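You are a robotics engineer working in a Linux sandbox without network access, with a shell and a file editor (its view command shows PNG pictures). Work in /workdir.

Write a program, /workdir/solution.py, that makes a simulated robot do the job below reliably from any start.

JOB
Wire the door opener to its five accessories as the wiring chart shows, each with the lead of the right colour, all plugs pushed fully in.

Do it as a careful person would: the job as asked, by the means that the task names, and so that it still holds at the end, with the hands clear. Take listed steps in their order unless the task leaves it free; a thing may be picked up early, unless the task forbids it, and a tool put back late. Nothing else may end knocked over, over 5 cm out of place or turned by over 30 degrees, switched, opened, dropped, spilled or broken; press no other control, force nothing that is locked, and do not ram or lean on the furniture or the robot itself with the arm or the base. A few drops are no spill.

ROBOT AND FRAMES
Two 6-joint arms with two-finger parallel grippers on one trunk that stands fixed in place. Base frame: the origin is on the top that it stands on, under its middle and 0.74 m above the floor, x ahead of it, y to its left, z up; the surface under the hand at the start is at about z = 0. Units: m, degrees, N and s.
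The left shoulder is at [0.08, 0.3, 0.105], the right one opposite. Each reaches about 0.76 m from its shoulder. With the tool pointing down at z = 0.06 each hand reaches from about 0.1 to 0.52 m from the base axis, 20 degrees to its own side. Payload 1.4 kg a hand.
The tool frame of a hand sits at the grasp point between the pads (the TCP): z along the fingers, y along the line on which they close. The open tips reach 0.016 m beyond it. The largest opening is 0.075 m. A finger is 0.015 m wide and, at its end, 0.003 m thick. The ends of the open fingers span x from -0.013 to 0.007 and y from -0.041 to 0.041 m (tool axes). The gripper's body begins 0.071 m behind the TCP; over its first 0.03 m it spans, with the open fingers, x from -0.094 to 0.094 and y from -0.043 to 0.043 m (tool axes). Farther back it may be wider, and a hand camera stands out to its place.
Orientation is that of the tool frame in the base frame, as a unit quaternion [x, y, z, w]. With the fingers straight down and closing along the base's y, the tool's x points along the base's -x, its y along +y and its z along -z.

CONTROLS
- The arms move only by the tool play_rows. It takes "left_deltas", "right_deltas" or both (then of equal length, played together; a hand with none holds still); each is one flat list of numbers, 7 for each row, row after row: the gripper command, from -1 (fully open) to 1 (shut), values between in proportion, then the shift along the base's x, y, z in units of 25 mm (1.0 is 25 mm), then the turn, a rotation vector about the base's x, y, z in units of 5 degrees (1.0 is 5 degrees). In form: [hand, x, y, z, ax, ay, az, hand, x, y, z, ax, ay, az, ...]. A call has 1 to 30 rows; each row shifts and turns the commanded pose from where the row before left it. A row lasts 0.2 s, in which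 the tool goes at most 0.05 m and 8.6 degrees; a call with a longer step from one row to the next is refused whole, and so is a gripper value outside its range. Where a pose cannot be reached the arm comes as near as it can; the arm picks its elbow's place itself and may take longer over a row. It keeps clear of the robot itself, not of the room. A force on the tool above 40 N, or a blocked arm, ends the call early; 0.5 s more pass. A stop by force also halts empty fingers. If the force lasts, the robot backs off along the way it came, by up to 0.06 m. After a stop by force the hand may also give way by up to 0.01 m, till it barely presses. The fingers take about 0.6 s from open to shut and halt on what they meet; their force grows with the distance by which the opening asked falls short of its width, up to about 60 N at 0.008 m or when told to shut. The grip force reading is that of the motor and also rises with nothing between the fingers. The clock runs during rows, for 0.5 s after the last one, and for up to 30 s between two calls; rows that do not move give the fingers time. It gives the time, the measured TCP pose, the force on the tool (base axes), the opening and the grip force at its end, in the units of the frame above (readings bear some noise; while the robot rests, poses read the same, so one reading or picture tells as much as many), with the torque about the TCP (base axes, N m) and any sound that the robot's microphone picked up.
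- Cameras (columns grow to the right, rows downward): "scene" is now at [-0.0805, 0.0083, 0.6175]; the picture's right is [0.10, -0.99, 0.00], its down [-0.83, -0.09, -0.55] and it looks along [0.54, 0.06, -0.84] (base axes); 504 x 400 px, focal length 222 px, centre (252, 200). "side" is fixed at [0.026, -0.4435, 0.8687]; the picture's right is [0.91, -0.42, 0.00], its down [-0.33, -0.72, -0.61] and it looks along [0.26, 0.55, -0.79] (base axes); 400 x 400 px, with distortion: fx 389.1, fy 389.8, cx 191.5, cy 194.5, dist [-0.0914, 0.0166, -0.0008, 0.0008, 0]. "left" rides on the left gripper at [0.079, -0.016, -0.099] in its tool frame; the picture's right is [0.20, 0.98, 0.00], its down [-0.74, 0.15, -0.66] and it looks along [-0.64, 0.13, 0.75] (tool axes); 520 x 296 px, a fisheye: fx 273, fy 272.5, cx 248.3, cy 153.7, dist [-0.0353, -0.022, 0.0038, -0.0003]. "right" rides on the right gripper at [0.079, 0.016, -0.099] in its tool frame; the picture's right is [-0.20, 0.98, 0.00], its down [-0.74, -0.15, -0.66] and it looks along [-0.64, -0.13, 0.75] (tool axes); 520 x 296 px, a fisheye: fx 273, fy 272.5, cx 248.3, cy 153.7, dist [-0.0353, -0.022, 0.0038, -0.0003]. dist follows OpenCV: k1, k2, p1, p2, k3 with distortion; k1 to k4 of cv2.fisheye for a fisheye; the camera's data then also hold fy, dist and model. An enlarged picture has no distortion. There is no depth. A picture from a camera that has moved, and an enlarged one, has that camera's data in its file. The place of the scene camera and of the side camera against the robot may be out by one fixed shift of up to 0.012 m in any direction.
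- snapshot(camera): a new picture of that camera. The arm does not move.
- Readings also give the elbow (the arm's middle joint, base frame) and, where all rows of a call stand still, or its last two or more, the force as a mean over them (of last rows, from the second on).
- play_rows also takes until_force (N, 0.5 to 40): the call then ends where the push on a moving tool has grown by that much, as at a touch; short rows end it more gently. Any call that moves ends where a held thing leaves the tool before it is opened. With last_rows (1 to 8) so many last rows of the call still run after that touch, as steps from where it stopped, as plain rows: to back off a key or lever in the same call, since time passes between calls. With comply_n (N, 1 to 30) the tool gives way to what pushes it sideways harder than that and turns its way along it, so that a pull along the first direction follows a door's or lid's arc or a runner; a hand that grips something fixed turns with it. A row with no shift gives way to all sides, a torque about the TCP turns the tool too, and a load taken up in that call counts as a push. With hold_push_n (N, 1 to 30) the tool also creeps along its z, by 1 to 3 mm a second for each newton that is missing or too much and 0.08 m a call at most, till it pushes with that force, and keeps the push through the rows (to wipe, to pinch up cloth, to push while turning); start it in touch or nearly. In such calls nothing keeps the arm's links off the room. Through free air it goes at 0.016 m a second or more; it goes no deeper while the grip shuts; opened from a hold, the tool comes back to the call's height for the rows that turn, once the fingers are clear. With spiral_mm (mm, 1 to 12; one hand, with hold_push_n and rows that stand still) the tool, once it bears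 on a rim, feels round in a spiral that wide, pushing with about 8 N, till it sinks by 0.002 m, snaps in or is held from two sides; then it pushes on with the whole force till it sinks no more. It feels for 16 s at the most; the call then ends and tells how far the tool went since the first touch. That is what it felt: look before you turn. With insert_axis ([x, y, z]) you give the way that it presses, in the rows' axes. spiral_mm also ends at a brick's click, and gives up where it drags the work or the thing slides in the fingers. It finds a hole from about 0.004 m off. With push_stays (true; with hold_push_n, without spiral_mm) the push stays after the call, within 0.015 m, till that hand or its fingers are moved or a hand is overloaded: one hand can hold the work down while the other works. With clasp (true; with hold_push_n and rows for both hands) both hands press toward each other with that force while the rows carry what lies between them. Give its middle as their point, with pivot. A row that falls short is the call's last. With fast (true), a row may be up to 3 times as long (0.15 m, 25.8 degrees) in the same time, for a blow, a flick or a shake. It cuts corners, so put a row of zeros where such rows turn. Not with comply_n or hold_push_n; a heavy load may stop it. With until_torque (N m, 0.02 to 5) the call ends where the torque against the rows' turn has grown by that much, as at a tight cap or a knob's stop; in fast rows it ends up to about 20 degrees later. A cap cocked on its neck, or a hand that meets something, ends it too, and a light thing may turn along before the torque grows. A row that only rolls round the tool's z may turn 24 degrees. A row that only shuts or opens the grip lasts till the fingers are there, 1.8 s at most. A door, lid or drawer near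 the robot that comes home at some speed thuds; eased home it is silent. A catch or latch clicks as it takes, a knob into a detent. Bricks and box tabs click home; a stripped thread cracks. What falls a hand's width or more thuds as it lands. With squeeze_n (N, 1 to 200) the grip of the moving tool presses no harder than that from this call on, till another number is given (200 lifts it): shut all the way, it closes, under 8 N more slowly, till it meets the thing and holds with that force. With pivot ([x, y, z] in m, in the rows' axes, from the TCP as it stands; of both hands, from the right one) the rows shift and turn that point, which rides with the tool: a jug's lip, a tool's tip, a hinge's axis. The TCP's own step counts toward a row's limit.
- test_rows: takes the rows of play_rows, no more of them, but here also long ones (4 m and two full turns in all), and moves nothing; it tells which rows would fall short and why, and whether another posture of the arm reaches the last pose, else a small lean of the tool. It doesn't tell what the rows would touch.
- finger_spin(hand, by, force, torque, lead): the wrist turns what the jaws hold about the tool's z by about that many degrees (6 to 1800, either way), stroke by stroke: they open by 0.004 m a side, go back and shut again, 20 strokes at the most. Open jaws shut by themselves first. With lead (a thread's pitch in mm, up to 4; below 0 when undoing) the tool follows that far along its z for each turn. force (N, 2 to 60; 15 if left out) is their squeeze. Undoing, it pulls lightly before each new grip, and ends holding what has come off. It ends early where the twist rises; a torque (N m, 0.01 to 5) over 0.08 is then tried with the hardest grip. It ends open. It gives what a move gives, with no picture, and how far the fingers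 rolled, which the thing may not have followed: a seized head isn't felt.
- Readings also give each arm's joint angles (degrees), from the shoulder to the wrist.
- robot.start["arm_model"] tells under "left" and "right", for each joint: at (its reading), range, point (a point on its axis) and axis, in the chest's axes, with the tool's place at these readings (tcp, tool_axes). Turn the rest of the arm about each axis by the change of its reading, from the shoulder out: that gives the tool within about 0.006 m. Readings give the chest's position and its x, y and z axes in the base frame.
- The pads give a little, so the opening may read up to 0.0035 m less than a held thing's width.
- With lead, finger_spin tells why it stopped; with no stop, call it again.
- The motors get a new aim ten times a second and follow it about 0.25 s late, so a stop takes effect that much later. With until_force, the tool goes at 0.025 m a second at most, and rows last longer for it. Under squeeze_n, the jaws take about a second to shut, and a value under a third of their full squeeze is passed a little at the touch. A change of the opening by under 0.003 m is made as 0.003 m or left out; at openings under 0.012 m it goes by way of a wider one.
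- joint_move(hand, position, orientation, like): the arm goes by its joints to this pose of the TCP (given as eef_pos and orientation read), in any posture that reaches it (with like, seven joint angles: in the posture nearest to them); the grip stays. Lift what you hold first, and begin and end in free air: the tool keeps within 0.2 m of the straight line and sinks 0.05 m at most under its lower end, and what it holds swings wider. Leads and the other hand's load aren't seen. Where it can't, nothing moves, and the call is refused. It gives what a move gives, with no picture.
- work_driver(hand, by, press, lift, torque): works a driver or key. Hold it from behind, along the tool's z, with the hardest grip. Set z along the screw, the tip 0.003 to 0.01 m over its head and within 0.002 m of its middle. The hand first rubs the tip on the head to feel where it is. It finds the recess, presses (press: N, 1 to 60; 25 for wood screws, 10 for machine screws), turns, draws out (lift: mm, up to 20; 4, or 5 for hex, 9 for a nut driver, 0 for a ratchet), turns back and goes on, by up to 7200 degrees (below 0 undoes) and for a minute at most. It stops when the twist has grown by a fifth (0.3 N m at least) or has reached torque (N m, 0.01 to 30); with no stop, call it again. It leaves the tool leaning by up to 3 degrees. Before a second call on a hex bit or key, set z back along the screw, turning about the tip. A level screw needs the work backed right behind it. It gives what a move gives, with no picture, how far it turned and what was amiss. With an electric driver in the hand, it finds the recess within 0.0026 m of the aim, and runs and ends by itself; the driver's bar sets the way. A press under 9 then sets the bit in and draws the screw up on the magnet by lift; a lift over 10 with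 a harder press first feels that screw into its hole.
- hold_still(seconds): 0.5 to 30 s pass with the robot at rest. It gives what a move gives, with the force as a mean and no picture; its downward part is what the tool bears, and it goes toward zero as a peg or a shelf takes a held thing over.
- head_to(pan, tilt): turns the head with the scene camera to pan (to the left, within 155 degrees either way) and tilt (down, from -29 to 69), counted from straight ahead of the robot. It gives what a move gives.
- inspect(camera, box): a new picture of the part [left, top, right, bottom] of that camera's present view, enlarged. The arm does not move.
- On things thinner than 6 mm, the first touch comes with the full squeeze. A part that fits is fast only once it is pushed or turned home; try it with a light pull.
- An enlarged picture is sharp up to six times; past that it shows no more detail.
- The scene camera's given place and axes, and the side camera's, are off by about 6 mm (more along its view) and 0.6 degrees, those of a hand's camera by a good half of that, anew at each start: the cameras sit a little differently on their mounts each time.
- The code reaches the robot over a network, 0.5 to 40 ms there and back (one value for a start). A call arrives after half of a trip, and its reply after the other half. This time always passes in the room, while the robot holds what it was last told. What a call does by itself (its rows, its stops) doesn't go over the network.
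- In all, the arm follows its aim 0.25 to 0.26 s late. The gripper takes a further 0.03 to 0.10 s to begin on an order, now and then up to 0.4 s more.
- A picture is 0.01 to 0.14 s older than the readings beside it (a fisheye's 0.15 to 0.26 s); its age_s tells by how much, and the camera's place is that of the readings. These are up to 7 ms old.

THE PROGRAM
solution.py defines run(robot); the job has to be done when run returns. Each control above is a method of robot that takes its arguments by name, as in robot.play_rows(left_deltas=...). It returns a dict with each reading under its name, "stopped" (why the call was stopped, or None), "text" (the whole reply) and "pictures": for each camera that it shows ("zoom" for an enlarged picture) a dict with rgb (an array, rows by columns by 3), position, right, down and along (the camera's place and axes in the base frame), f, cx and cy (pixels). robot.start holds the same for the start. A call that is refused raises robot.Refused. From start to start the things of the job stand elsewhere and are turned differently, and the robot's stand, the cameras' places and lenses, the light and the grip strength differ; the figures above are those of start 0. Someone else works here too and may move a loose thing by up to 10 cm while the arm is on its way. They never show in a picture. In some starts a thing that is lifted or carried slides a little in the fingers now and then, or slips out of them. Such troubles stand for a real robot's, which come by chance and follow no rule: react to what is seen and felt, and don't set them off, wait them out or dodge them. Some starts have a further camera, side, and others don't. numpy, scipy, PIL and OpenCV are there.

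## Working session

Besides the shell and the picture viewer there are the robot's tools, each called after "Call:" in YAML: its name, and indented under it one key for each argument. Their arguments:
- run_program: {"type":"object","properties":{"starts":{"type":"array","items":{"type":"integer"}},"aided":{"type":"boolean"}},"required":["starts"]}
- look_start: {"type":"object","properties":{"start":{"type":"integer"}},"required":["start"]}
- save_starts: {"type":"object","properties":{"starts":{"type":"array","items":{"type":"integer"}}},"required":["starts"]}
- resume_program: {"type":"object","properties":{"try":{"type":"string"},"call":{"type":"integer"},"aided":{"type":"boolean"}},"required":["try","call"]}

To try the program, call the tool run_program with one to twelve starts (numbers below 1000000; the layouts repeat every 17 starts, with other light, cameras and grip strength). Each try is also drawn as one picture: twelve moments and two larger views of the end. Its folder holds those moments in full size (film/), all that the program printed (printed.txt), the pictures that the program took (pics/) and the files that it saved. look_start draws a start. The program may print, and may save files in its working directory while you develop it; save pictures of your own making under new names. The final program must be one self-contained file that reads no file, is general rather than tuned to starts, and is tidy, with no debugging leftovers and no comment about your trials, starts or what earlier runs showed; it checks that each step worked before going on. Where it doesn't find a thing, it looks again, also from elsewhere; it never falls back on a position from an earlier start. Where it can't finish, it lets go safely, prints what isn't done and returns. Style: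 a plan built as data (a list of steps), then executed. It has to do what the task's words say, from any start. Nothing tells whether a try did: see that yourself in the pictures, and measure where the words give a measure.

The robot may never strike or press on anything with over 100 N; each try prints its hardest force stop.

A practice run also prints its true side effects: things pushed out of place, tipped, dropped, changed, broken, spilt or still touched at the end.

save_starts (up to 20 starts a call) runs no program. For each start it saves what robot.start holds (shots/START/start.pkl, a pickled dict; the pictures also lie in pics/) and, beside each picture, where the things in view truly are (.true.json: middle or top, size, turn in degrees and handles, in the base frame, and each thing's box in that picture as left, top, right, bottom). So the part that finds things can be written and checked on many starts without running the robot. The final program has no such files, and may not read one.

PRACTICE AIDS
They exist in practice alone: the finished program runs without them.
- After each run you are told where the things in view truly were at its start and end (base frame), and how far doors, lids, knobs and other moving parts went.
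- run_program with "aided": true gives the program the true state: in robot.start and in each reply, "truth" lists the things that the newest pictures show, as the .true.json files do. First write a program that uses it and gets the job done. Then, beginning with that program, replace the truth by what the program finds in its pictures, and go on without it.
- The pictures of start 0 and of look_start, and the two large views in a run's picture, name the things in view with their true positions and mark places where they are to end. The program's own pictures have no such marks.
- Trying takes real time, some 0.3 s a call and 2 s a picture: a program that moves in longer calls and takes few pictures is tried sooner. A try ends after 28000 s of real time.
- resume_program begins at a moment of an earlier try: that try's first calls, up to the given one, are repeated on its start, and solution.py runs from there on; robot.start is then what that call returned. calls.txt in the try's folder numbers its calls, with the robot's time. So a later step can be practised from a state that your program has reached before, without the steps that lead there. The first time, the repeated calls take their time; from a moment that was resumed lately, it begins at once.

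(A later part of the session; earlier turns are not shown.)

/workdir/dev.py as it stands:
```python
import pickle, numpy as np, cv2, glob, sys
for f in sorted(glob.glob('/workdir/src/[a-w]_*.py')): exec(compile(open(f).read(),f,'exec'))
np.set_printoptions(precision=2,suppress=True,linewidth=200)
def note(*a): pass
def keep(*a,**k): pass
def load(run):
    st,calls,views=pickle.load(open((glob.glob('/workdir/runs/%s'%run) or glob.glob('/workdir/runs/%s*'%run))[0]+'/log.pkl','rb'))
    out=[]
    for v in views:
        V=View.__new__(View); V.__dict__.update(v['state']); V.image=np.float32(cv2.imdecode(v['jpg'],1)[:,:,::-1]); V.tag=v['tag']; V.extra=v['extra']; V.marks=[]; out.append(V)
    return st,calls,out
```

```bash
cd /workdir && cat src/f_job.py
```

```text
# ---------------------------------------------------------------- the job

LEAN = deg(30)                                  # keeps the hand's body off the devices
PINCH = np.array([-0.0095, 0.0, -0.0052])       # where the fingertips go, in the plug's frame
OPENING, RELEASE = 0.032, 0.025
HOVER, BEHIND = np.array([-0.02, 0.0, 0.05]), np.array([-0.018, 0.0, 0.008])
CARRY_HEIGHT = 0.075
PUSHES = (14, 20, 24, 28, 31, 34, 37, 40, 44)
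NUDGES = [(0, 0), (0, 0), (0, -1.5), (0, 1.5), (1.5, 0), (-1.5, 0)]     # mm, leftward and up
ATTEMPTS = 2

Grasp = collections.namedtuple("Grasp", "lean flipped setback")
PLUGGING = Grasp(LEAN, False, 0.0)
SHIFTING = [PLUGGING] + [Grasp(deg(lean), flipped, setback) for setback in (0.0, 0.012)
                         for lean, flipped in ((15, False), (3, False), (15, True), (3, True), (30, True), (30, False))]


def hand_hull():
    """Points on the outside of the open hand and its camera, in the tool frame."""
    points = []
    for z in np.arange(0.016, -0.072, -0.008):
        front, rear = max(0.6 * z - 0.018, (z - 0.0135) / 0.42), 0.016 - 0.55 * z
        thickness = max(0.0062 - 0.2 * z, min(0.002 - 0.7 * z, 0.028))
        for x, y in ((front, 0.0), (rear, 0.0), (0.0, thickness)):
            points += [[x, side * (OPENING / 2 + y), z] for side in (-1, 1)]
    points += itertools.product(np.linspace(-0.094, 0.094, 5), (-0.043, 0, 0.043), (-0.071, -0.101))
    points += itertools.product((0.1,), (-0.035, 0, 0.035), (-0.09, -0.125))
    return np.array(points)


HULL = hand_hull()


def tool_pose(centre, axes, grasp):
    """Where the tool stands when it holds a plug that lies at this pose."""
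    level = rot(UP * (yaw_of(axes[:, 0]) + np.pi * grasp.flipped))
    rise = np.arcsin(axes[2, 0]) * (-1 if grasp.flipped else 1)
    tool = level @ leaning(min(grasp.lean + rise, deg(36)))
    tips = centre + axes[:, 0] * (0.0 if grasp.flipped else PINCH[0]) - axes[:, 0] * grasp.setback + UP * PINCH[2]
    return tips - tool @ FINGERTIP, tool


class Held:
    """A plug between the fingers: its centre and axes in the tool frame."""

    def __init__(self, arm, colour, centre, axes):
        self.arm, self.colour = arm, colour
        self.centre = arm.axes.T @ (centre - arm.position) * [1, 0, 1]
        forward = unit(arm.axes.T @ axes[:, 0] * [1, 0, 1])
        sideways = np.array([0.0, np.sign(arm.axes[:, 1] @ axes[:, 1]), 0.0])
        self.axes = np.c_[forward, sideways, np.cross(forward, sideways)]
        self.taken = self.centre, self.axes
        self.source = centre, axes

    @property
    def tip(self):
        return self.centre + self.axes[:, 0] * TIP

    def pose(self):
        return self.arm.position + self.arm.axes @ self.centre, self.arm.axes @ self.axes

    def tool_for(self, centre, axes):
        """The tool pose that brings the plug to this pose."""
        tool = axes @ self.axes.T
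        return centre - tool @ self.centre, tool

    def check(self, view):
        """Measure where the plug sits in the fingers now."""
        arm = self.arm
        if arm.gap < 0.0125:
            raise Trouble(f"the {self.colour} plug slipped out of the fingers")
        rate = plug_rate(self.colour, close_up_likeness(view, self.colour, arm.tint))
        start = arm.position + arm.axes @ self.taken[0], arm.axes @ self.taken[1]
        hidden = covered(view, arm.finger() + arm.finger(far=True))
        centre, axes, match = fit_plug(view, *start, rate, [0.0006] * 3 + [0.01, 0.012, 0.01], 0.0015, hidden)
        if match < 0.6:
            slid = fit_plug(view, *start, rate, [0.004, 0.0006, 0.004, 0.01, 0.15, 0.01], 0.005, hidden)
            note("   slid?", match, slid[2])  #DBG
            if slid[2] > match + 0.1:
                centre, axes, match = slid
                self.taken = arm.axes.T @ (centre - arm.position), arm.axes.T @ axes
        self.centre, self.axes = arm.axes.T @ (centre - arm.position), arm.axes.T @ axes
        note("   held", self.centre * 1000, np.degrees(rotvec(leaning(LEAN) @ self.axes)), match)  #DBG

    def hides(self, view):
        return covered(view, self.arm.finger() + self.arm.finger(far=True) + plug_parts(*self.pose())[:2], 0.0008)


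class Job:
    def __init__(self, robot):
        self.arms = [Arm(robot, side) for side in ("left", "right")]
        self.bench = Bench(robot)
        self.sighted = {arm: {} for arm in self.arms}   # socket: (centre, axes) as that arm reckons them
        self.seated = {}                                # socket: colour
        self.last_seen = {}                             # colour: where its loose plugs lay
        self.held = None

    # ------------------------------------------------ getting about

    def offset(self, arm, point):
        """What to add to a place seen by the head to get it as this arm reckons."""
        sockets, sighted = self.bench.sockets, self.sighted[arm]
        if not sighted:
            return np.zeros(3)
        name = min(sighted, key=lambda n: np.linalg.norm(sockets[n] - point))
        return sighted[name][0] - sockets[name]

    def room(self, arm, q):
        """The hand's distance from the devices, the seated plugs and the robot's own feet."""
        position, axes, _ = arm.forward(q)
        hull = position + HULL @ axes.T
        feet = [(other.points[0], 0.05) for other in self.arms] + [(np.zeros(3), 0.04)]
        room = min(np.linalg.norm(hull[:, :2] - foot[:2], axis=1).min() - radius for foot, radius in feet)
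        bench = self.bench
        boxes = [([0, bench.span[0], 0], [0.13, bench.span[1], 0.105])]
        for name, socket in bench.sockets.items():
            along = bench.local(socket)[1]
            if name in self.seated:
                boxes.append(([-0.032, along - 0.008, 0.037], [0, along + 0.008, 0.053]))
            if name.startswith("BEAM"):
                boxes.append(([-0.014, along - 0.013, 0.06], [0, along + 0.013, 0.088]))
        low, high = np.array(boxes).transpose(1, 0, 2)[:, :, None]
        local = bench.local(hull - self.offset(arm, position))
        return min(room, np.linalg.norm(np.maximum(np.maximum(low - local, local - high), 0), axis=-1).min())

    def travel(self, arm, goal):
        """Bring an empty hand to this posture, high enough to clear everything."""
        if goal is None:
            raise Trouble(f"out of the {arm.side} arm's reach")
        for other in self.arms:
            if other is not arm and goal is not PARKED:
                self.park(other)
        spare = min(0.015, self.room(arm, arm.q), self.room(arm, goal)) - 0.002
        for height in (0.095, 0.13, 0.16, 0.2):
            ends = [arm.shifted(q, UP * max(height - arm.forward(q)[0][2], 0)) for q in (arm.q, goal)]
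            path = arm.between(ends + [goal], 0.035)
            if all(self.room(arm, q) >= spare and arm.forward(q)[0][2] > 0.05 for q in path[1:-1]):
                break
        arm.move(path)

    def park(self, arm):
        if np.abs(arm.q - PARKED).max() > deg(8):
            self.travel(arm, PARKED)

    # ------------------------------------------------ getting ready

    def ready_arm(self, arm):
        """Find the hand camera's true place from the fingertips, then swing out of the head's view."""
        arm.fingers(0.04, 0)
        arm.move(arm.between([RAISED], 0.035), 0)
        for turn in (-28, -42, -16, -55):
            arm.move(arm.between([deg([turn, 0, 100, 78, 90, 0])], 0.035))
            middle = arm.position + arm.axes @ FINGERTIP
            view = arm.look(middle, 0.035)
            expected = middle + np.outer([-1, 1], arm.axes[:, 1]) * (arm.gap / 2 + 0.0015)
            found = find_fingertips(view, expected, arm.axes[:, 2])
            keep(view, "tips")  #DBG
            if found is not None:
                break
        arm.move(arm.between([PARKED], 0.035), 0)
        if found is None:
            raise Trouble(f"could not make out the {arm.side} fingertips")
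        tool = view.axes @ arm.camera_axes.T
        arm.camera_at = arm.camera_at + tool.T @ (middle - found)
        note("mount", arm.side, tool.T @ (middle - found) * 1000)  #DBG
        tint = np.median(view.image[:view.size[1] // 3].reshape(-1, 3), 0)
        arm.tint = tint / tint.mean()

    def survey(self):
        self.bench.search(self.bench.read_chart, "a readable wiring chart")
        self.bench.search(self.bench.find_sockets, "all the sockets")
        note(self.bench.chart, *[x for n, p in self.bench.sockets.items() for x in (n, p * 1000)])  #DBG

    def sight(self, arm, name):
        """Measure a socket with the empty hand, from nearly the posture in which it will be served."""
        if name in self.sighted[arm]:
            return
        sockets = self.bench.sockets
        if name not in ACCESSORIES and not self.sighted[arm]:
            # Ports look alike: take bearings on a lone socket first.
            self.sight(arm, min(ACCESSORIES, key=lambda n: np.linalg.norm(sockets[n] - (sockets[name] + arm.points[0]) / 2)))
        guess, axes = sockets[name] + self.offset(arm, sockets[name]), self.bench.axes
        reach = 0.045 if name in ACCESSORIES else 0.026
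        arm.fingers(0.05, 0)
        for stand in ([-0.075, 0, 0.025], [-0.09, 0.015, 0.04], [-0.09, -0.015, 0.02]):
            self.travel(arm, arm.solve(guess + axes @ stand, axes @ leaning(LEAN)))
            view = arm.look(guess, reach + 0.003)
            rings = find_rings(view, guess, axes, (-reach, reach), (-0.035, 0.035))
            fits = [fit_ring(view, point, axes, (0.005, 0.02, 0.08), 0.002) for _, point in rings[:3]]
            keep(view, "sight " + name)  #DBG
            note("sight", name, *[x for f in fits for x in ((f[0] - guess) * 1000, np.degrees(rotvec(f[1])), f[2])])  #DBG
            fits = [f for f in fits if f[2] > 0.8 and abs((f[0] - guess) @ axes[:, 1]) < reach - 0.008]
            if fits:
                self.sighted[arm][name] = max(fits, key=lambda f: f[2])[:2]
                return
        raise Trouble(f"could not make out the socket of {name}")

    # ------------------------------------------------ taking and laying down plugs

    def can_take(self, arm, centre, axes, grasp):
        """Whether the hand gets to a plug that lies at this pose (as the head sees it)."""
        position, tool = tool_pose(centre + self.offset(arm, centre), axes, grasp)
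        q = arm.solve(position, tool)
        if q is None:
            return False
        level = rot(UP * yaw_of(-tool[:, 0]))
        return all(self.room(arm, arm.shifted(q, level @ way)) > 0.003 for way in (np.zeros(3), BEHIND, HOVER))

    def can_serve(self, arm, name):
        socket = self.bench.sockets[name]
        return (np.linalg.norm(socket - arm.points[0]) < 0.56
                and arm.solve(*tool_pose(socket - self.bench.axes[:, 0] * TIP, self.bench.axes, PLUGGING)) is not None)

    def take(self, arm, colour, centre, axes, grasp):
        """Home in on a plug with the hand camera, come at it from behind, grip it and lift it."""
        def posture(way):
            position, tool = tool_pose(centre, axes, grasp)
            q = arm.solve(position, tool)
            return None if q is None else arm.shifted(q, rot(UP * yaw_of(-tool[:, 0])) @ way)

        def find(reach):
            view = arm.look(centre, reach + 0.022)
            likeness = close_up_likeness(view, colour, arm.tint)
            score, *pose = search_plug(view, centre, rot(UP * yaw_of(axes[:, 0])), likeness, reach)
            *pose, match = fit_plug(view, *pose, plug_rate(colour, likeness), [0.005] * 3 + [0.1, 0.07, 0.1], 0.002,
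                                    covered(view, arm.finger()))
            keep(view, "find " + colour, guess=(centre, axes), tint=arm.tint)  #DBG
            note("find", score, (pose[0] - centre) * 1000, pose[0] * 1000, np.degrees(rotvec(pose[1])), match)  #DBG
            if score < 0.3 or match < 0.45:
                raise Trouble(f"the {colour} plug is not where it was seen")
            return pose

        def track():
            view = arm.look(centre, 0.028)
            rate = plug_rate(colour, close_up_likeness(view, colour, arm.tint))
            *pose, match = fit_plug(view, centre, axes, rate, [0.003] * 3 + [0.04] * 3, 0.003, covered(view, arm.finger()))
            keep(view, "track " + colour, guess=(centre, axes), tint=arm.tint)  #DBG
            note("track", (pose[0] - centre) * 1000, np.degrees(rotvec(pose[1])), match)  #DBG
            return pose if match > 0.55 else find(0.012)

        centre = centre + self.offset(arm, centre)
        arm.fingers(OPENING, 0)
        self.travel(arm, posture(HOVER))
        centre, axes = find(0.027)
        behind = posture(BEHIND)
        if behind is None:
            raise Trouble(f"the {colour} plug lies out of reach")
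        arm.move(arm.between([arm.shifted(behind, UP * 0.025), behind], 0.012))
        centre, axes = track()
        for attempt in range(3):
            error = tool_pose(centre, axes, grasp)[0] - arm.position
            if attempt and abs(error[2]) < 0.002 and np.linalg.norm(error) < 0.003:
                break
            arm.shift(error, tries=1)
            centre, axes = track()
        arm.fingers(0.0, 5)
        self.held = Held(arm, colour, centre, axes)
        note("grip", arm.gap * 1000, self.held.centre * 1000, np.degrees(rotvec(leaning(LEAN) @ self.held.axes)))  #DBG
        if not (0.004 if grasp.setback else 0.0128) < arm.gap < 0.0158:
            raise Trouble(f"the grip on the {colour} plug is not clean")

    def carry(self, arm, centre, axes, height):
        """Carry the held plug, in front of the devices, to just above and then to this pose."""
        held, bench = self.held, self.bench
        start, start_axes = held.pose()
        offset = self.offset(arm, start)
        away = bench.axes[:, 0] * max(bench.local(start - offset)[0] + 0.065, 0.008)
        above = [point * [1, 1, 0] + UP * (height + offset[2]) for point in (start - away, centre)]
        poses = [(start - away + UP * 0.02, start_axes), (above[0], start_axes), (above[1], axes), (centre, axes)]
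        return arm.line([held.tool_for(*pose) for pose in poses], step=0.02)

    def lay_down(self, centre, axes):
        """Lay the held plug on the table at this pose (as its arm reckons) and let go."""
        arm = self.held.arm
        arm.move(self.carry(arm, centre, axes, 0.05))
        self.let_go(arm)

    def let_go(self, arm):
        arm.fingers(RELEASE)
        self.held = None
        arm.shift(UP * 0.032 - self.bench.axes[:, 0] * 0.025, tries=1)

    def shift_plug(self, colour, centre, axes, name):
        """Move a plug that lies awkwardly to a free place from which it can be taken for plugging."""
        bench = self.bench
        socket = bench.sockets[name]
        along = np.linspace(socket[1], centre[1], 5)
        places = [np.array([socket[0] - back, y + aside, HALF_WIDTH])
                  for y in along for back in (0.1, 0.08, 0.12) for aside in (0, 0.03, -0.03)]
        others = [p for c, seen in self.last_seen.items() for p in seen if np.linalg.norm(p - centre) > 0.02]
        places.sort(key=lambda p: np.linalg.norm(p - centre) + sum(max(0.06 - np.linalg.norm(p - o), 0) for o in others) * 8)
        for grasp in SHIFTING:
            for arm in sorted(self.arms, key=lambda a: np.linalg.norm(a.points[0] - centre)):
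                if not self.can_take(arm, centre, axes, grasp):
                    continue
                for place in places:
                    if self.can_take(arm, place, bench.axes, grasp) and self.server(place, bench.axes, name):
                        note("shift plug", arm.side, grasp, place * 1000)  #DBG
                        self.take(arm, colour, centre, axes, grasp)
                        self.lay_down(place + self.offset(arm, place), bench.axes)
                        self.park(arm)
                        return
        raise Trouble(f"neither hand gets to the {colour} plug")

    def server(self, centre, axes, name):
        """The arm best placed to bring a plug from this pose straight to a socket, or None."""
        able = [arm for arm in self.arms if self.can_serve(arm, name) and self.can_take(arm, centre, axes, PLUGGING)]
        socket = self.bench.sockets[name]
        return min(able, default=None, key=lambda arm: np.linalg.norm(socket - arm.points[0]) * 2
                   + np.linalg.norm(centre - arm.points[0]))

    # ------------------------------------------------ plugging in

    def insert(self, name):
        """Steer the held plug's pin into a socket by sight and push it home."""
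        held, arm = self.held, self.held.arm
        socket, axes = self.sighted[arm][name]
        inward = axes[:, 0]
        peek = np.array([-0.026, -0.005 * arm.outward, -0.004])      # from here the ring shows between the fingers

        def go(place, tries=1):
            arm.shift(socket + axes @ place - arm.position - arm.axes @ held.tip, held.tip, tries=tries)

        def look(search, depth_spread):
            view = arm.look([socket, held.pose()[0] - inward * HALF_LENGTH], 0.015)
            held.check(view)
            hidden = held.hides(view)
            rings = find_rings(view, socket, axes, (-0.02, 0.02), (-0.02, 0.02), hidden) if search else []
            guess = rings[0][1] if rings else socket
            centre, _, match = fit_ring(view, guess, axes, (0.003, depth_spread, 0.004), 0.0025, hidden)
            keep(view, "aim " + name, tint=arm.tint)  #DBG
            note("   ring", len(rings), (centre - socket) @ axes * 1000, match, "tip", (arm.position + arm.axes @ held.tip - centre) @ axes * 1000, truth(held.colour))  #DBG
            return centre if match > (0.4 if search else 0.12) else None

        final = arm.solve(*held.tool_for(socket - inward * TIP, axes))
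        if final is None:
            raise Trouble(f"cannot bring the plug square to {name}")
        position, tool, _ = arm.forward(arm.shifted(final, axes @ peek, held.tip))
        arm.move(self.carry(arm, position + tool @ held.centre, tool @ held.axes, CARRY_HEIGHT))
        for aside in ((0, 0, 0), (-0.008, 0, -0.006), (-0.008, 0.007, -0.003), (-0.008, -0.007, -0.003)):
            if any(aside):
                go(peek + aside)
            found = look(True, 0.003)
            if found is not None:
                break
        else:
            raise Trouble(f"lost sight of the socket of {name}")
        socket = found
        arm.snapped = False
        for nudge in NUDGES:
            aim = np.r_[0.0, nudge] * 0.001
            for stand_off in (0.013, 0.006):
                go(aim - [stand_off, 0, 0])
                found = look(False, 0.0005)
                socket = socket if found is None else found
            go(aim - [0.001, 0, 0], 2)
            go(aim + [0.005, 0, 0])
            note("   touch", (arm.position + arm.axes @ held.tip - socket) @ axes * 1000, truth(held.colour))  #DBG
            for force in (6, PUSHES[0]):
                arm.push(inward * force, held.tip)
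            arm.relax()
            touch = arm.position + arm.axes @ held.tip
            if arm.snapped or self.holds_fast(arm):
                break
            # The pin met the face beside the hole, and that tells how far away the face really is.
            sight_line = socket - arm.position - arm.axes @ arm.camera_at
            note("   MISS", (touch - socket) @ axes * 1000)  #DBG
            socket = socket + sight_line * np.clip((touch - socket) @ inward, -0.008, 0.008) / (sight_line @ inward)
        else:
            raise Trouble(f"the pin did not find the hole of {name}")
        for force in PUSHES[1:]:
            if arm.snapped:
                break
            arm.push(inward * force, held.tip)
            note("   push", force, np.array(arm.reply.get(arm.side + "_mean force", arm.force)), truth(held.colour))  #DBG
        arm.relax()
        if not arm.snapped:
            raise Trouble(f"the plug did not snap home in {name}")

    def holds_fast(self, arm):
        """A light tug with the wrist: does the plug stay where it is?"""
        before = arm.q.copy()
        arm.play([before + deg([0, 0, 0, 2.5, 0, 0])], 2)
        note("   tug", np.degrees(arm.q - before))  #DBG
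        return arm.q[3] - before[3] < deg(1.0)

    def plug_in(self, colour, name, other_end):
        """Take a loose plug of this colour and push it home in this socket."""
        bench = self.bench
        count = 1 if other_end in self.seated else 2
        side = np.sign(bench.sockets[name][1] - bench.sockets[other_end][1])
        for _ in range(3):
            for arm in self.arms:
                self.park(arm)
            plugs = []

            def attempt():
                plugs[:] = bench.loose_plugs(colour, count, np.mean(self.last_seen[colour], 0))
                return plugs

            bench.search(attempt, f"a loose {colour} plug")
            self.last_seen[colour] = [centre for centre, _ in plugs]
            centre, axes = max(plugs, key=lambda plug: side * plug[0][1])
            arm = self.server(centre, axes, name)
            if arm is not None:
                break
            self.shift_plug(colour, centre, axes, name)
        else:
            raise Trouble(f"could not lay the {colour} plug ready")
        self.sight(arm, name)
        self.take(arm, colour, centre, axes, PLUGGING)
        self.insert(name)
        self.seated[name] = colour
        self.let_go(arm)
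        self.last_seen[colour] = [p for p in self.last_seen[colour] if p is not centre] or [centre]

    def put_back(self):
        """Lay a plug that is still in the hand back where it came from; one that sticks in a socket stays."""
        if self.held is not None:
            arm = self.held.arm
            arm.relax()
            if arm.gap > 0.004 and self.held.pose()[0][2] > self.held.source[0][2] + 0.012 and not self.holds_fast(arm):
                self.lay_down(*self.held.source)

    def recover(self):
        """After a step has failed: lay down what is held and get the hands out of the way."""
        moves = [self.put_back, lambda: self.held and self.let_go(self.held.arm)]
        if self.bench.sockets:
            moves += [functools.partial(self.park, arm) for arm in self.arms for _ in range(2)]
        for move in moves:
            with contextlib.suppress(Trouble):
                move()

    # ------------------------------------------------ the plan

    def wiring_plan(self):
        bench, steps = self.bench, []
        for _, colour, _ in bench.chart:
            self.last_seen[colour] = [c for c, _ in bench.loose_plugs(colour, 2, np.zeros(3))] or [np.zeros(3)]
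        for number, colour, accessory in bench.chart:
            ends = sorted([f"port {number}", accessory], key=lambda n: bench.sockets[n][1])
            plugs = sorted(self.last_seen[colour], key=lambda p: p[1])
            strain = [abs(np.linalg.norm(bench.sockets[n] - p) - 0.17) for n, p in zip(ends, (plugs[-1], plugs[0]))]
            first, second = ends if strain[0] < strain[1] else ends[::-1]
            steps += [(f"plug the {colour} lead into {a}", self.plug_in, (colour, a, b))
                      for a, b in ((first, second), (second, first))]
        return steps


def execute(job, plan):
    """Carry out the steps; one that fails is tried again. Gives what was left undone."""
    undone = []
    for title, action, arguments in plan:
        for _ in range(ATTEMPTS):
            note("==", title, REC.last.get("time"))  #DBG
            try:
                action(*arguments)
                break
            except Trouble as trouble:
                reason = trouble
                note("TROUBLE", trouble); print("trouble:", title, trouble)  #DBG
                job.recover()
        else:
            undone.append(f"{title} ({reason})")
    return undone


def run(robot):
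    job = Job(robot)
    preparation = [(f"get the {arm.side} arm ready", job.ready_arm, (arm,)) for arm in job.arms]
    preparation.append(("read the chart and find the sockets", job.survey, ()))
    undone = execute(job, preparation)
    if not undone:
        undone = execute(job, job.wiring_plan())
    job.recover()
    note("shown", job.bench.plugged(job.seated))  #DBG
    for step in undone:
        print("Not done:", step)
```

```bash
cd /workdir && cat src/d_text.py; cat maps.py sv.py t4.py; ls runs | tail -20; ls shots | head -50
```

```text
# ---------------------------------------------------------------- lettering

ACCESSORIES = ["BEAM SENDER", "BEAM RECEIVER", "WALL BUTTON", "KEYPAD", "BACKUP BATTERY"]
LETTER_WIDTHS = {"I": 28, "L": 61, "T": 61, "E": 67, "P": 67, "S": 67, "V": 67, "Y": 67, "O": 78, "M": 83, "W": 94}


@functools.lru_cache(None)
def lettering(word):
    """A word in bold capitals, 72 pixels high, with a margin."""
    cells = []
    for letter in word:
        glyph = np.zeros((140, 140), np.uint8)
        cv2.putText(glyph, letter, (15, 110), cv2.FONT_HERSHEY_SIMPLEX, 3.0, 255, 13)
        x, y, w, h = cv2.boundingRect(glyph)
        glyph = cv2.resize(glyph[y:y + h, x:x + w], (LETTER_WIDTHS.get(letter, 72) - 10, 72))
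        cells.append(np.pad(glyph, ((0, 0), (5, 5))))
    return np.float32(np.pad(np.hstack(cells), 16))


def name_scores(ink, heights):
    """How well each accessory's name shows in a picture of ink, with capitals of about these pixel heights."""
    ink = cv2.GaussianBlur(np.float32(ink), (0, 0), 0.7)

    def score(word):
        best = 0.0
        for height in np.geomspace(*heights, 10):
            for stretch in np.geomspace(0.75, 1.2, 8):
                pattern = cv2.resize(lettering(word), None, fx=stretch * height / 72, fy=height / 72,
                                     interpolation=cv2.INTER_AREA)
                if pattern.shape[0] <= ink.shape[0] and pattern.shape[1] <= ink.shape[1]:
                    pattern = cv2.GaussianBlur(pattern, (0, 0), 1.2)
                    best = max(best, cv2.matchTemplate(ink, pattern, cv2.TM_CCOEFF_NORMED).max())
        return best

    scores = {word: score(word) for word in set(" ".join(ACCESSORIES).split())}
    return np.array([np.average([scores[w] for w in name.split()], weights=[len(w) ** 2 for w in name.split()])
                     for name in ACCESSORIES])


def label_scores(view, socket, axes):
    """Name scores of the label under a socket."""
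    grey = flatten(view, socket, axes, (-0.04, 0.04), (-0.046, -0.008), 0.0005)[0].mean(2)
    light_face = np.median(grey[:16, 50:-50]) > np.mean(grey[16:-12, 50:-50])
    return name_scores(-grey if light_face else grey, (11, 22))


def evenly_spaced(points, count, pitches):
    """The best run of `count` points in a line with equal gaps, as indices, or None."""
    best, least = None, 0.15
    for a, b in itertools.combinations(range(len(points)), 2):
        pitch = np.linalg.norm(points[b] - points[a]) / (count - 1)
        if pitches[0] < pitch < pitches[1]:
            off = np.linalg.norm(np.linspace(points[a], points[b], count)[:, None] - points, axis=2)
            if off.min(1).max() / pitch < least:
                best, least = list(off.argmin(1)), off.min(1).max() / pitch
    return best


# ---------------------------------------------------------------- the chart

CHART_AXES = rot([0, deg(27), 0])       # a card that leans back, behind the devices
CHART_FOOT = np.array([0.57, 0.0, 0.0])
PORTS = 6


def chart_numbers(view):
    """Where the chart's port numbers are, from the top down, or None."""
    pixel = 0.002
    flat, points = flatten(view, CHART_FOOT, CHART_AXES, (-0.55, 0.55), (-0.1, 0.45), pixel)
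    grey = flat.mean(2)
    paper = cv2.morphologyEx(grey, cv2.MORPH_CLOSE, np.ones((31, 31)))
    dark = cv2.morphologyEx(np.uint8(grey < 0.66 * paper), cv2.MORPH_CLOSE, np.ones((1, 13)))
    _, _, boxes, middles = cv2.connectedComponentsWithStats(cv2.morphologyEx(dark, cv2.MORPH_OPEN, np.ones((11, 11))))
    found = np.array([points[round(v), round(u)] for (u, v), box in zip(middles, boxes) if max(box[2:4]) < 30])
    run = evenly_spaced(found, PORTS, (0.032, 0.058))
    if run is None or abs(unit(found[run[-1]] - found[run[0]]) @ CHART_AXES[:, 2]) < 0.9:
        return None
    return np.linspace(*sorted(found[[run[0], run[-1]]], key=lambda p: -p[2]), PORTS)


def read_chart(view, numbers, tint):
    """The chart's rows as (port number, lead colour, accessory), or None if they can't be read."""
    pitch = np.linalg.norm(numbers[1] - numbers[0])

    def row(number, skew, across, up):
        axes = CHART_AXES @ rot([skew, 0, 0])
        return flatten(view, number, axes, pitch * np.array(across), pitch * np.array(up), pitch / 48)[0]

    def sharpness(skew):
        return sum(np.diff(row(n, skew, (-8, -1), (-0.5, 0.5)).mean((1, 2))).var() for n in numbers)

    skew = max(deg(np.arange(-20, 20, 0.5)), key=sharpness)
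    colours = ["white"] + list(HUES)
    names, bars = [], []
    for number in numbers:
        names.append(name_scores(-row(number, skew, (-9.8, -4.5), (-0.55, 0.55)).mean(2), (12, 26)))
        bar = hsv(row(number, skew, (-4.2, -1), (-0.4, 0.3)), tint)
        bars.append([0.08] + [hue_likeness(bar, colour).mean() for colour in HUES])
    rows, accessories = linear_sum_assignment(names, maximize=True)
    _, leads = linear_sum_assignment(np.array(bars)[rows], maximize=True)
    view.debug = np.array(names), np.array(bars), skew  #DBG
    if np.array(names)[rows, accessories].min() < 0.65 or np.array(bars)[rows, leads].min() < 0.06:
        return None
    return [(r + 1, colours[c], ACCESSORIES[a]) for r, c, a in zip(rows, leads, accessories)]
import json,numpy as np,cv2,glob,pickle
from mont import *
COL=dict(red=(0,0,230),orange=(0,140,255),yellow=(0,220,240),purple=(200,40,140),white=(255,255,255))
S=520
def px(x,y): return (int((0.5-y)*S),int((0.46-x)*S))
def draw(things,title,port1=None):
    im=np.full((int(0.42*S),S,3),110,np.uint8)
    for y in (0.3,-0.3): cv2.circle(im,px(0.08,y),int(0.04*S),(60,60,60),-1)
    for x in (0.2,0.3): cv2.line(im,px(x,0.5),px(x,-0.5),(95,95,95),1)
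    if port1 is not None:
        cv2.line(im,px(port1[0],0.5),px(port1[0],-0.5),(0,0,0),1)
        for c,o in (('yellow',189),('white',95),('white',0),('yellow',-40),('red',-120),('purple',-160),('orange',-200),('red',-280),('purple',-365),('orange',-457)):
            cv2.circle(im,px(port1[0]+0.01,port1[1]+o/1000),4,COL[c],-1)
    for c in COL:
        P=[t for t in things if t['name']==c+' plug']; 
        if len(P)==2:
            p=[np.array(t['centre'][:2]) for t in P]; d=[np.array([np.cos(np.radians(t['yaw']+90)),np.sin(np.radians(t['yaw']+90))]) for t in P]
            t=np.linspace(0,1,30)[:,None]; a,b=p[0]-d[0]*0.024,p[1]-d[1]*0.024
            B=(1-t)**3*a+3*t*(1-t)**2*(a-d[0]*0.165)+3*t*t*(1-t)*(b-d[1]*0.165)+t**3*b
            cv2.polylines(im,[np.int32([px(*q) for q in B])],False,COL[c],1,cv2.LINE_AA)
        for t in P:
            p=np.array(t['centre'][:2]); d=np.array([np.cos(np.radians(t['yaw']+90)),np.sin(np.radians(t['yaw']+90))])
            cv2.line(im,px(*(p-d*0.012)),px(*(p+d*0.012)),COL[c],7)
    cv2.putText(im,title,(3,16),0,0.55,(0,255,0),2)
    return im
if __name__=='__main__':
    import re
    ims=[]
    for s in range(17):
        T={}
        for f in glob.glob(f'shots/{s}/pics/*.true.json'):
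            for t in json.load(open(f))['things']: T[(t['name'],tuple(t['centre']))]=t
        p1=None
        for r in glob.glob(f'runs/01[45]_start{s}'):
            m=re.search(r'port 1\D+?([\d.]+)[ ,]+(-?[\d.]+)',open(r+'/notes.txt').read()+open(r+'/printed.txt').read())
            if m: p1=np.array([float(m[1]),float(m[2])])/1000
        ch=[t for t in T.values() if 'chart' in t['name']]
        print(s,p1,ch[0]['centre'] if ch else None,sum('plug' in k[0] for k in T))
        ims.append(draw(list(T.values()),str(s),p1))
    cv2.imwrite('v/a.png',mont(ims,3))
import sys,pickle,re
from mont import *
run=sys.argv[1] if '/' in sys.argv[1] else 'runs/'+sys.argv[1]
st,calls,views=pickle.load(open(run+'/log.pkl','rb'))
sel=[]
for a in sys.argv[2:]:
    if re.fullmatch(r'\d+-\d+',a): x,y=map(int,a.split('-')); sel+=range(x,min(y+1,len(views)))
    elif a.isdigit(): sel.append(int(a))
    else: sel+=[i for i,v in enumerate(views) if a in v['tag']]
ims=[]
for k in sel:
    v=views[k]; i=cv2.imdecode(v['jpg'],1)
    for uv,ok,seen in v['state'].get('marks',[]):
        for p,o,s in zip(uv,ok,seen):
            if s and np.isfinite(p).all(): cv2.circle(i,tuple(np.round(p*8).astype(int)),10,(0,255,0) if o else (255,0,255),-1,cv2.LINE_AA,3)
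    cv2.putText(i,f"{k} {v['tag']}",(5,20),0,0.6,(0,255,255),2); ims.append(i)
cols=min(len(ims),3 if len(ims)<=6 else 4 if len(ims)<=16 else 6)
M=mont(ims,cols); f=min(1,1600/M.shape[1])
cv2.imwrite('v/a.png',cv2.resize(M,None,fx=f,fy=f,interpolation=cv2.INTER_AREA)); print(len(views))
from dev import *
from mont import *
def top(views,z,px=0.0012):
    Y,X=np.meshgrid(np.arange(0.46,-0.46,-px),np.arange(0.46,0.06,-px))
    P=np.dstack([X,Y,np.full_like(X,z)]); out=np.zeros(P.shape,np.float32); best=np.full(X.shape,9.)
    for v in views:
        uv=v.project(P); d=np.abs(uv/v.size-0.5).max(-1); m=(d<0.5)&(d<best)
        out[m]=sample(v.image,uv)[m]; best[m]=d[m]
    return np.uint8(np.clip(out[:,:,::-1],0,255)).copy()
if __name__=='__main__':
    ims=[]
    for s in (1,2,3,5,14,10):
        st,calls,V=load('01[45]_start%d'%s)
        im=top([v for v in V if v.tag=='tile'],0.004); cv2.putText(im,str(s),(3,16),0,0.55,(0,255,0),2); ims.append(im)
    st,calls,V=load('017_start0')
    for sel in (range(115,124),range(len(V)-4,len(V))):
        im=top([V[i] for i in sel],0.03)
        for x in (0.35,0.3,0.25,0.2): cv2.line(im,(0,int((0.46-x)/0.0012)),(800,int((0.46-x)/0.0012)),(0,160,0),1)
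        ims.append(im)
    cv2.imwrite('v/a.png',mont(ims,2))
009_start0
010_start0
011_start0
012_start0
013_start0
014_start10
015_start0
015_start1
015_start12
015_start14
015_start2
015_start3
015_start4
015_start5
015_start6
015_start7
015_start8
015_start9
016_start0
017_start0
0
1
10
11
12
13
14
15
16
2
3
4
5
6
7
8
9
```

```bash
cd /workdir && ls runs/017_start0; head -c 9000 runs/017_start0/notes.txt
```

```text
calls.txt
film
film.png
log.pkl
notes.txt
pics
printed.txt
solution.py
== get the left arm ready 0.00
  [view 0] tips
mount left [-1.4  0.1  0.3]
== get the right arm ready 6.80
  [view 1] tips
mount right [-1.0  1.5  1.9]
== read the chart and find the sockets 13.40
  [view 2] scene
  [view 3] scene
  [view 4] scene
  [view 5] scene
  [view 6] scene
[(np.int64(1), 'white', 'BEAM RECEIVER'), (np.int64(2), 'yellow', 'BEAM SENDER'), (np.int64(4), 'red', 'WALL BUTTON'), (np.int64(5), 'purple', 'KEYPAD'), (np.int64(6), 'orange', 'BACKUP BATTERY')] port 1 [417.4 136.0  45.0] port 2 [417.4  95.7  45.0] port 3 [418.0  55.5  45.0] port 4 [418.0  15.9  45.0] port 5 [418.0 -24.4  45.0] port 6 [418.0 -64.7  45.0] WALL BUTTON [ 418.6 -144.8   45.0] BACKUP BATTERY [ 419.1 -321.7   45.0] KEYPAD [ 418.6 -230.3   45.0] BEAM SENDER [416.8 324.6  45.0] BEAM RECEIVER [416.8 230.6  45.0]
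  [view 7] scene
  [view 8] scene
loose white 0.69 [321.4 203.3   7.5] 0.00 0.65 [318.4 302.4   7.5] 0.00
  [view 9] scene
loose yellow 0.79 [252.0 125.7   7.5] 12.00 0.76 [263.8  25.3   7.5] 0.00
  [view 10] scene
loose red 0.79 [ 324.0 -101.4    7.5] -24.00 0.68 [ 290.0 -195.7    7.5] -24.00
  [view 11] scene
loose purple 0.85 [361.0  29.3   7.5] 12.00 0.83 [338.0 126.6   7.5] 12.00
  [view 12] scene
  [view 13] scene
  [view 14] scene
loose orange 0.81 [ 370.7 -279.4    7.5] 0.00 0.78 [ 376.1 -178.5    7.5] 0.00
== plug the white lead into port 1 None
  [view 15] scene
loose white 0.68 [320.9 203.4   7.5] 0.00 0.65 [318.1 302.4   7.5] 0.00
  [view 16] sight BEAM RECEIVER
sight BEAM RECEIVER [-0.3 11.5  4.0] [-0.0 -2.4 -0.6] 1.00
  [view 17] sight port 1
sight port 1 [-3.0 -2.9 -0.6] [-0.0 -0.7 -1.2] 1.00
  [view 18] find white
find 0.92 [ 3.1  0.9 -1.5] [323.7 215.9  10.1] [-0.7 -0.2  0.2] 0.95
  [view 19] track white
track [-1.7 -0.6 -0.5] [-0.3  0.0  0.3] 0.92
   shift left [-0.5  0.2  0.6]
  [view 20] track white
track [ 0.6  0.9 -1.5] [-0.2 -0.2  0.1] 0.94
grip 14.10 [-4.5  0.0 16.7] [0.0 0.2 0.0]
   held [-4.4  0.4 16.2] [-0.1  0.1 -0.2] 0.87
  [view 21] aim port 1
   ring 1 [ 1.2 -0.8  0.8] 0.90 tip [-30.1  -5.1  -4.6] 359,145,43/-3/0
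   shift left [-1.6  0.9 -0.7]
   held [-4.5  0.3 16.3] [ 0.0  0.1 -0.5] 0.92
  [view 22] aim port 1
   ring 0 [-0.7  3.8 -0.8] 0.33 tip [-10.6  -4.8   1.4] 376,146,48/-1/1
   shift left [ 0.2 -0.6 -0.2]
   held [-4.4  0.4 16.2] [-0.2  0.2 -0.1] 0.91
  [view 23] aim port 1
   ring 0 [-0.2  0.2 -0.4] 0.24 tip [-6.2  0.5  0.6] 381,150,47/0/0
   shift left [ 1.2 -0.4  0.4]
   shift left [-0.2 -0.3  1.0]
   shift left [ 0.1  0.0 -0.1]
   touch [ 4.9 -0.0  0.1] 392,149,46/0/1
   tug [-0.1  0.1  0.2  1.2 -0.1 -0.0]
   MISS [ 4.7 -0.9  0.1]
   shift left [ 3.2 -2.4  3.4]
   held [-4.5  0.4 16.5] [-0.0  0.2 -0.0] 0.91
  [view 24] aim port 1
   ring 0 [ 0.1 -2.8 -0.4] 0.31 tip [-16.1   5.2  -3.1] 377,155,41/0/-1
   shift left [-1.2  1.0 -1.5]
   held [-4.5  0.4 16.4] [-0.1  0.3  0.0] 0.87
  [view 25] aim port 1
   ring 0 [-0.5  0.9 -0.8] 0.25 tip [-4.3 -1.8  2.2] 388,149,47/0/-1
   shift left [ 0.0 -0.1 -1.4]
   shift left [ 0.0  0.0 -1.5]
   shift left [ 4.5 -1.3  2.3]
   touch [ 0.4  1.2 -2.2] 392,149,43/0/-2
   tug [ 0.1 -0.0  0.0  1.4  0.0 -0.0]
   MISS [ 0.1  0.1 -1.7]
   shift left [ 0.9 -1.0  0.4]
   held [-4.4  0.4 16.4] [-0.0  0.3  0.1] 0.83
  [view 26] aim port 1
   ring 0 [ 0.3 -0.5  0.9] 0.36 tip [-14.3   1.5  -2.8] 379,152,43/0/-3
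   shift left [-1.9  0.2  0.6]
   held [-4.4  0.4 16.2] [-0.2  0.1  0.0] 0.88
  [view 27] aim port 1
   ring 0 [-0.4  2.1  0.1] 0.32 tip [-3.9 -2.2 -2.0] 388,148,44/0/-3
   shift left [-0.6 -0.5 -1.1]
   shift left [ 0.2  1.3 -0.8]
   shift left [ 4.1 -0.5 -0.7]
   touch [ 0.9  0.4 -0.8] 392,150,46/1/-4
   tug [ 0.0 -0.0 -0.0  0.1 -0.0  0.0]
STOP left stopped in row 8 (left hand): the arm was blocked; the commanded pose is now the measured one [389.0 147.4  59.9] [-0.6 -0.3 -2.0] False
   push 20 [-16.6   1.0  -2.3] 396,150,46/1/-3
   SOUND ['heard: snap']
   push 24 [-22.3  -0.5   4.7] 400,150,46/1/-2
   shift left [-2.3 -1.4 -0.6]
== plug the white lead into BEAM RECEIVER 83.70
  [view 28] scene
loose white 0.74 [325.9 297.5   7.5] 36.00
  [view 29] find white
find 0.94 [ 1.1  4.9 -2.1] [326.7 313.9   9.4] [-0.5  0.9 39.4] 0.86
  [view 30] track white
track [-1.2  0.3 -1.0] [-0.2  0.5 39.5] 0.94
   shift left [1.8 0.9 1.1]
  [view 31] track white
track [-0.1  0.9 -0.6] [-0.1  0.3 39.4] 0.86
grip 14.10 [-6.3 -0.0 16.1] [ 0.0 -0.6  0.0]
   held [-6.8  0.2 16.0] [-0.3 -0.2  0.2] 0.95
  [view 32] aim BEAM RECEIVER
   ring 1 [ 0.8 -1.5 -0.1] 0.60 tip [-25.8  -3.2  -2.8] 400,150,45/1/-1 365,241,43/-1/2
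   shift left [-1.8 -2.5 -0.3]
   held [-6.6  0.1 16.0] [-0.1 -0.6  0.2] 0.90
  [view 33] aim BEAM RECEIVER
   ring 0 [-0.6  3.4 -1.1] 0.28 tip [-10.7  -0.9   1.4] 400,150,45/1/-1 379,244,46/0/3
   shift left [-1.1 -1.5 -0.3]
   held [-6.3  0.2 15.9] [ 0.1 -1.2 -0.4] 0.86
  [view 34] aim BEAM RECEIVER
   ring 0 [-0.2  0.8 -0.4] 0.24 tip [-5.0  0.6  0.7] 400,150,45/1/-1 385,246,45/0/2
   shift left [0.8 0.3 0.4]
   shift left [0.7 0.2 0.7]
   shift left [1.8 0.1 1.0]
   touch [ 3.1 -0.1 -0.9] 400,150,45/1/-1 393,245,44/0/2
STOP left stopped in row 5 (left hand): the arm was blocked; the commanded pose is now the measured one [385.6 245.0  56.2] [ 0.7 -0.5 -2.6] False
   tug [ 0.1 -0.0 -0.0  0.1  0.0 -0.0]
   SOUND ['heard: snap']
STOP left stopped in row 8 (left hand): the arm was blocked (hand on something outside); the commanded pose is now the measured one [389.6 245.0  56.6] [ 1.3 -0.8 -3.0] False
   push 20 [-20.0   1.2  -1.0] 400,150,45/1/-1 400,245,44/1/3
   shift left [ 1.0  0.0 -0.7]
== plug the yellow lead into port 2 123.40
  [view 35] scene
loose yellow 0.80 [251.8 125.5   7.5] 12.00 0.76 [263.5  25.9   7.5] 12.00
  [view 36] sight port 2
sight port 2 [-2.2 -1.0  1.8] [ 0.0 -2.2 -0.7] 1.00
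  [view 37] find yellow
find 0.94 [ 3.5 -0.5 -4.8] [261.5  33.1   7.9] [-2.2  0.6  5.2] 0.94
  [view 38] track yellow
track [-0.7  1.4  1.5] [-1.4  1.1  5.3] 0.95
   shift left [-0.2  2.8 -3.1]
  [view 39] track yellow
track [ 1.2  0.8 -0.7] [-1.2  0.7  5.5] 0.86
   shift left [ 1.2  3.2 -3.4]
  [view 40] track yellow
track [-0.9  0.5 -0.0] [-1.2  0.7  5.4] 0.86
   shift left [ 0.3  3.7 -3.1]
  [view 41] track yellow
track [-0.1  0.0 -0.2] [-1.1  0.8  5.4] 0.88
grip 14.10 [-2.2  0.0 18.5] [0.0 0.6 0.0]
   held [-2.3  0.4 18.2] [-0.0  1.0 -0.3] 0.87
  [view 42] aim port 2
   ring 1 [ 1.3  1.6 -1.0] 0.74 tip [-29.0  -1.8 -10.4] 358,108,37/-2/0
   shift left [-1.1 -0.7  3.8]
   held [-2.1  0.4 18.2] [-0.1  0.9 -0.1] 0.87
  [view 43] aim port 2
   ring 0 [-0.2  1.3 -0.4] 0.40 tip [-11.9  -0.5  -3.4] 374,109,43/-1/1
   shift left [ 0.5 -0.4  1.3]
   held [-2.0  0.4 18.0] [-0.2  0.9 -0.1] 0.87
  [view 44] aim port 2
   ring 0 [-0.2  0.3 -0.4] 0.29 tip [-6.5  0.1 -0.7] 380,110,45/0/2
   shift left [-0.0  1.0  0.9]
   shift left [ 1.5 -2.4  3.0]
   shift left [-0.5  1.1 -1.0]
   touch [ 5.5 -1.1  1.0] 391,108,47/1/2
   tug [-0.0  0.0  0.1  0.9  0.0  0.0]
STOP left stopped in row 8 (left hand): the arm was blocked; the commanded pose is now the measured one [383.8 108.0  63.8] [-0.4  0.1 -0.3] False
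   push 20 [-18.1   1.5  -0.5] 391,110,47/1/2
STOP left stopped in row 8 (left hand): the arm was blocked; the commanded pose is now the measured one [384.1 108.3  63.9] [-0.6 -1.0 -0.7] False
   push 24 [-22.8  -0.5  -0.5] 391,111,47/1/2
   SOUND ['heard: snap']
   push 28 [-21.9  -1.2   4.0] 400,110,44/1/3
   shift left [-0.8 -1.7  1.0]
== plug the yellow lead into BEAM SENDER 173.30
  [view 45] scene
loose yellow 0.82 [259.2 139.5   7.5] 36.00
  [view 46] sight BEAM SENDER
sight BEAM SENDER [-0.1  2.2 -0.6] [ 0.0 -2.4 -1.2] 1.00
  [view 47] find yellow
find 0.92 [ 0.5  1.2 -3.0] [256.4 149.3   7.9] [-2.5  2.1 31.4] 0.94
  [view 48] track yellow
track [-0.7  0.2  0.4] [-1.8  2.1 31.5] 0.95
   shift left [ 0.5  1.7 -0.1]
  [view 49] track yellow
track [ 1.7  1.8 -1.4] [-1.2  1.3 31.9] 0.86
   shift left [-2.0  0.9 -1.5]
  [view 50] track yellow
track [ 0.9  0.8 -0.0] [-1.4  0.3 31.5] 0.91
grip 14.30 [-4.2  0.0 17.5] [ 0.0 -1.6  0.0]
   held [-4.6  0.6 16.7] [-0.4 -1.5  0.2] 0.83
  [view 51] aim BEAM SENDER
   ring 0 [0.7 3.4 0.7] 0.33 tip [-27.7 -15.8  -4.4] 400,110,44/1/3 360,324,43/-1/1
   shift left [-0.8  1.5  0.7]
   held [-4.6  0.6 16.7] [-0.4 -1.5  0.1] 0.83
  [view 52] aim BEAM SENDER
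   ring 1 [-1.5  3.4 -1.0] 0.71 tip [-31.6 -10.0  -9.8] 400,110,44/1/3 355,329,36/0/0
   shift left [ 1.4 -2.4  1.7]
   held [-4.4  0.5 16.7] [-0.3 -1.6  0.2] 0.83
  [view 53] aim BEAM SENDER
   ring 0 [0.2 0.1 0.5] 0.33 tip [-14.8   2.2  -2.2] 400,110,44/1/3 372,341,44/2/2
   shift left [0.6 2.3 0.7]
   held [-4.5  0.6 16.7] [-0.5 -1.8  0.2] 0.83
  [view 54] aim BEAM SENDER
   ring 0 [ 0.4 -2.7  0.3] 0.31 tip [-7.0  0.5 -0.8] 400,110,44/1/3 379,339,46/1/2
   shift left [ 0.1  1.2 -0.2]
   shift left [ 0.3 -0.7  0.7]
   shift left [0.5 0.3 0.5]
   touch [ 4.5 -0.3 -0.5] 400,110,44/1/3 391,338,46/1/2
STOP left stopped in row 5 (left hand): the arm was blocked; the commanded pose is now the measured o
```

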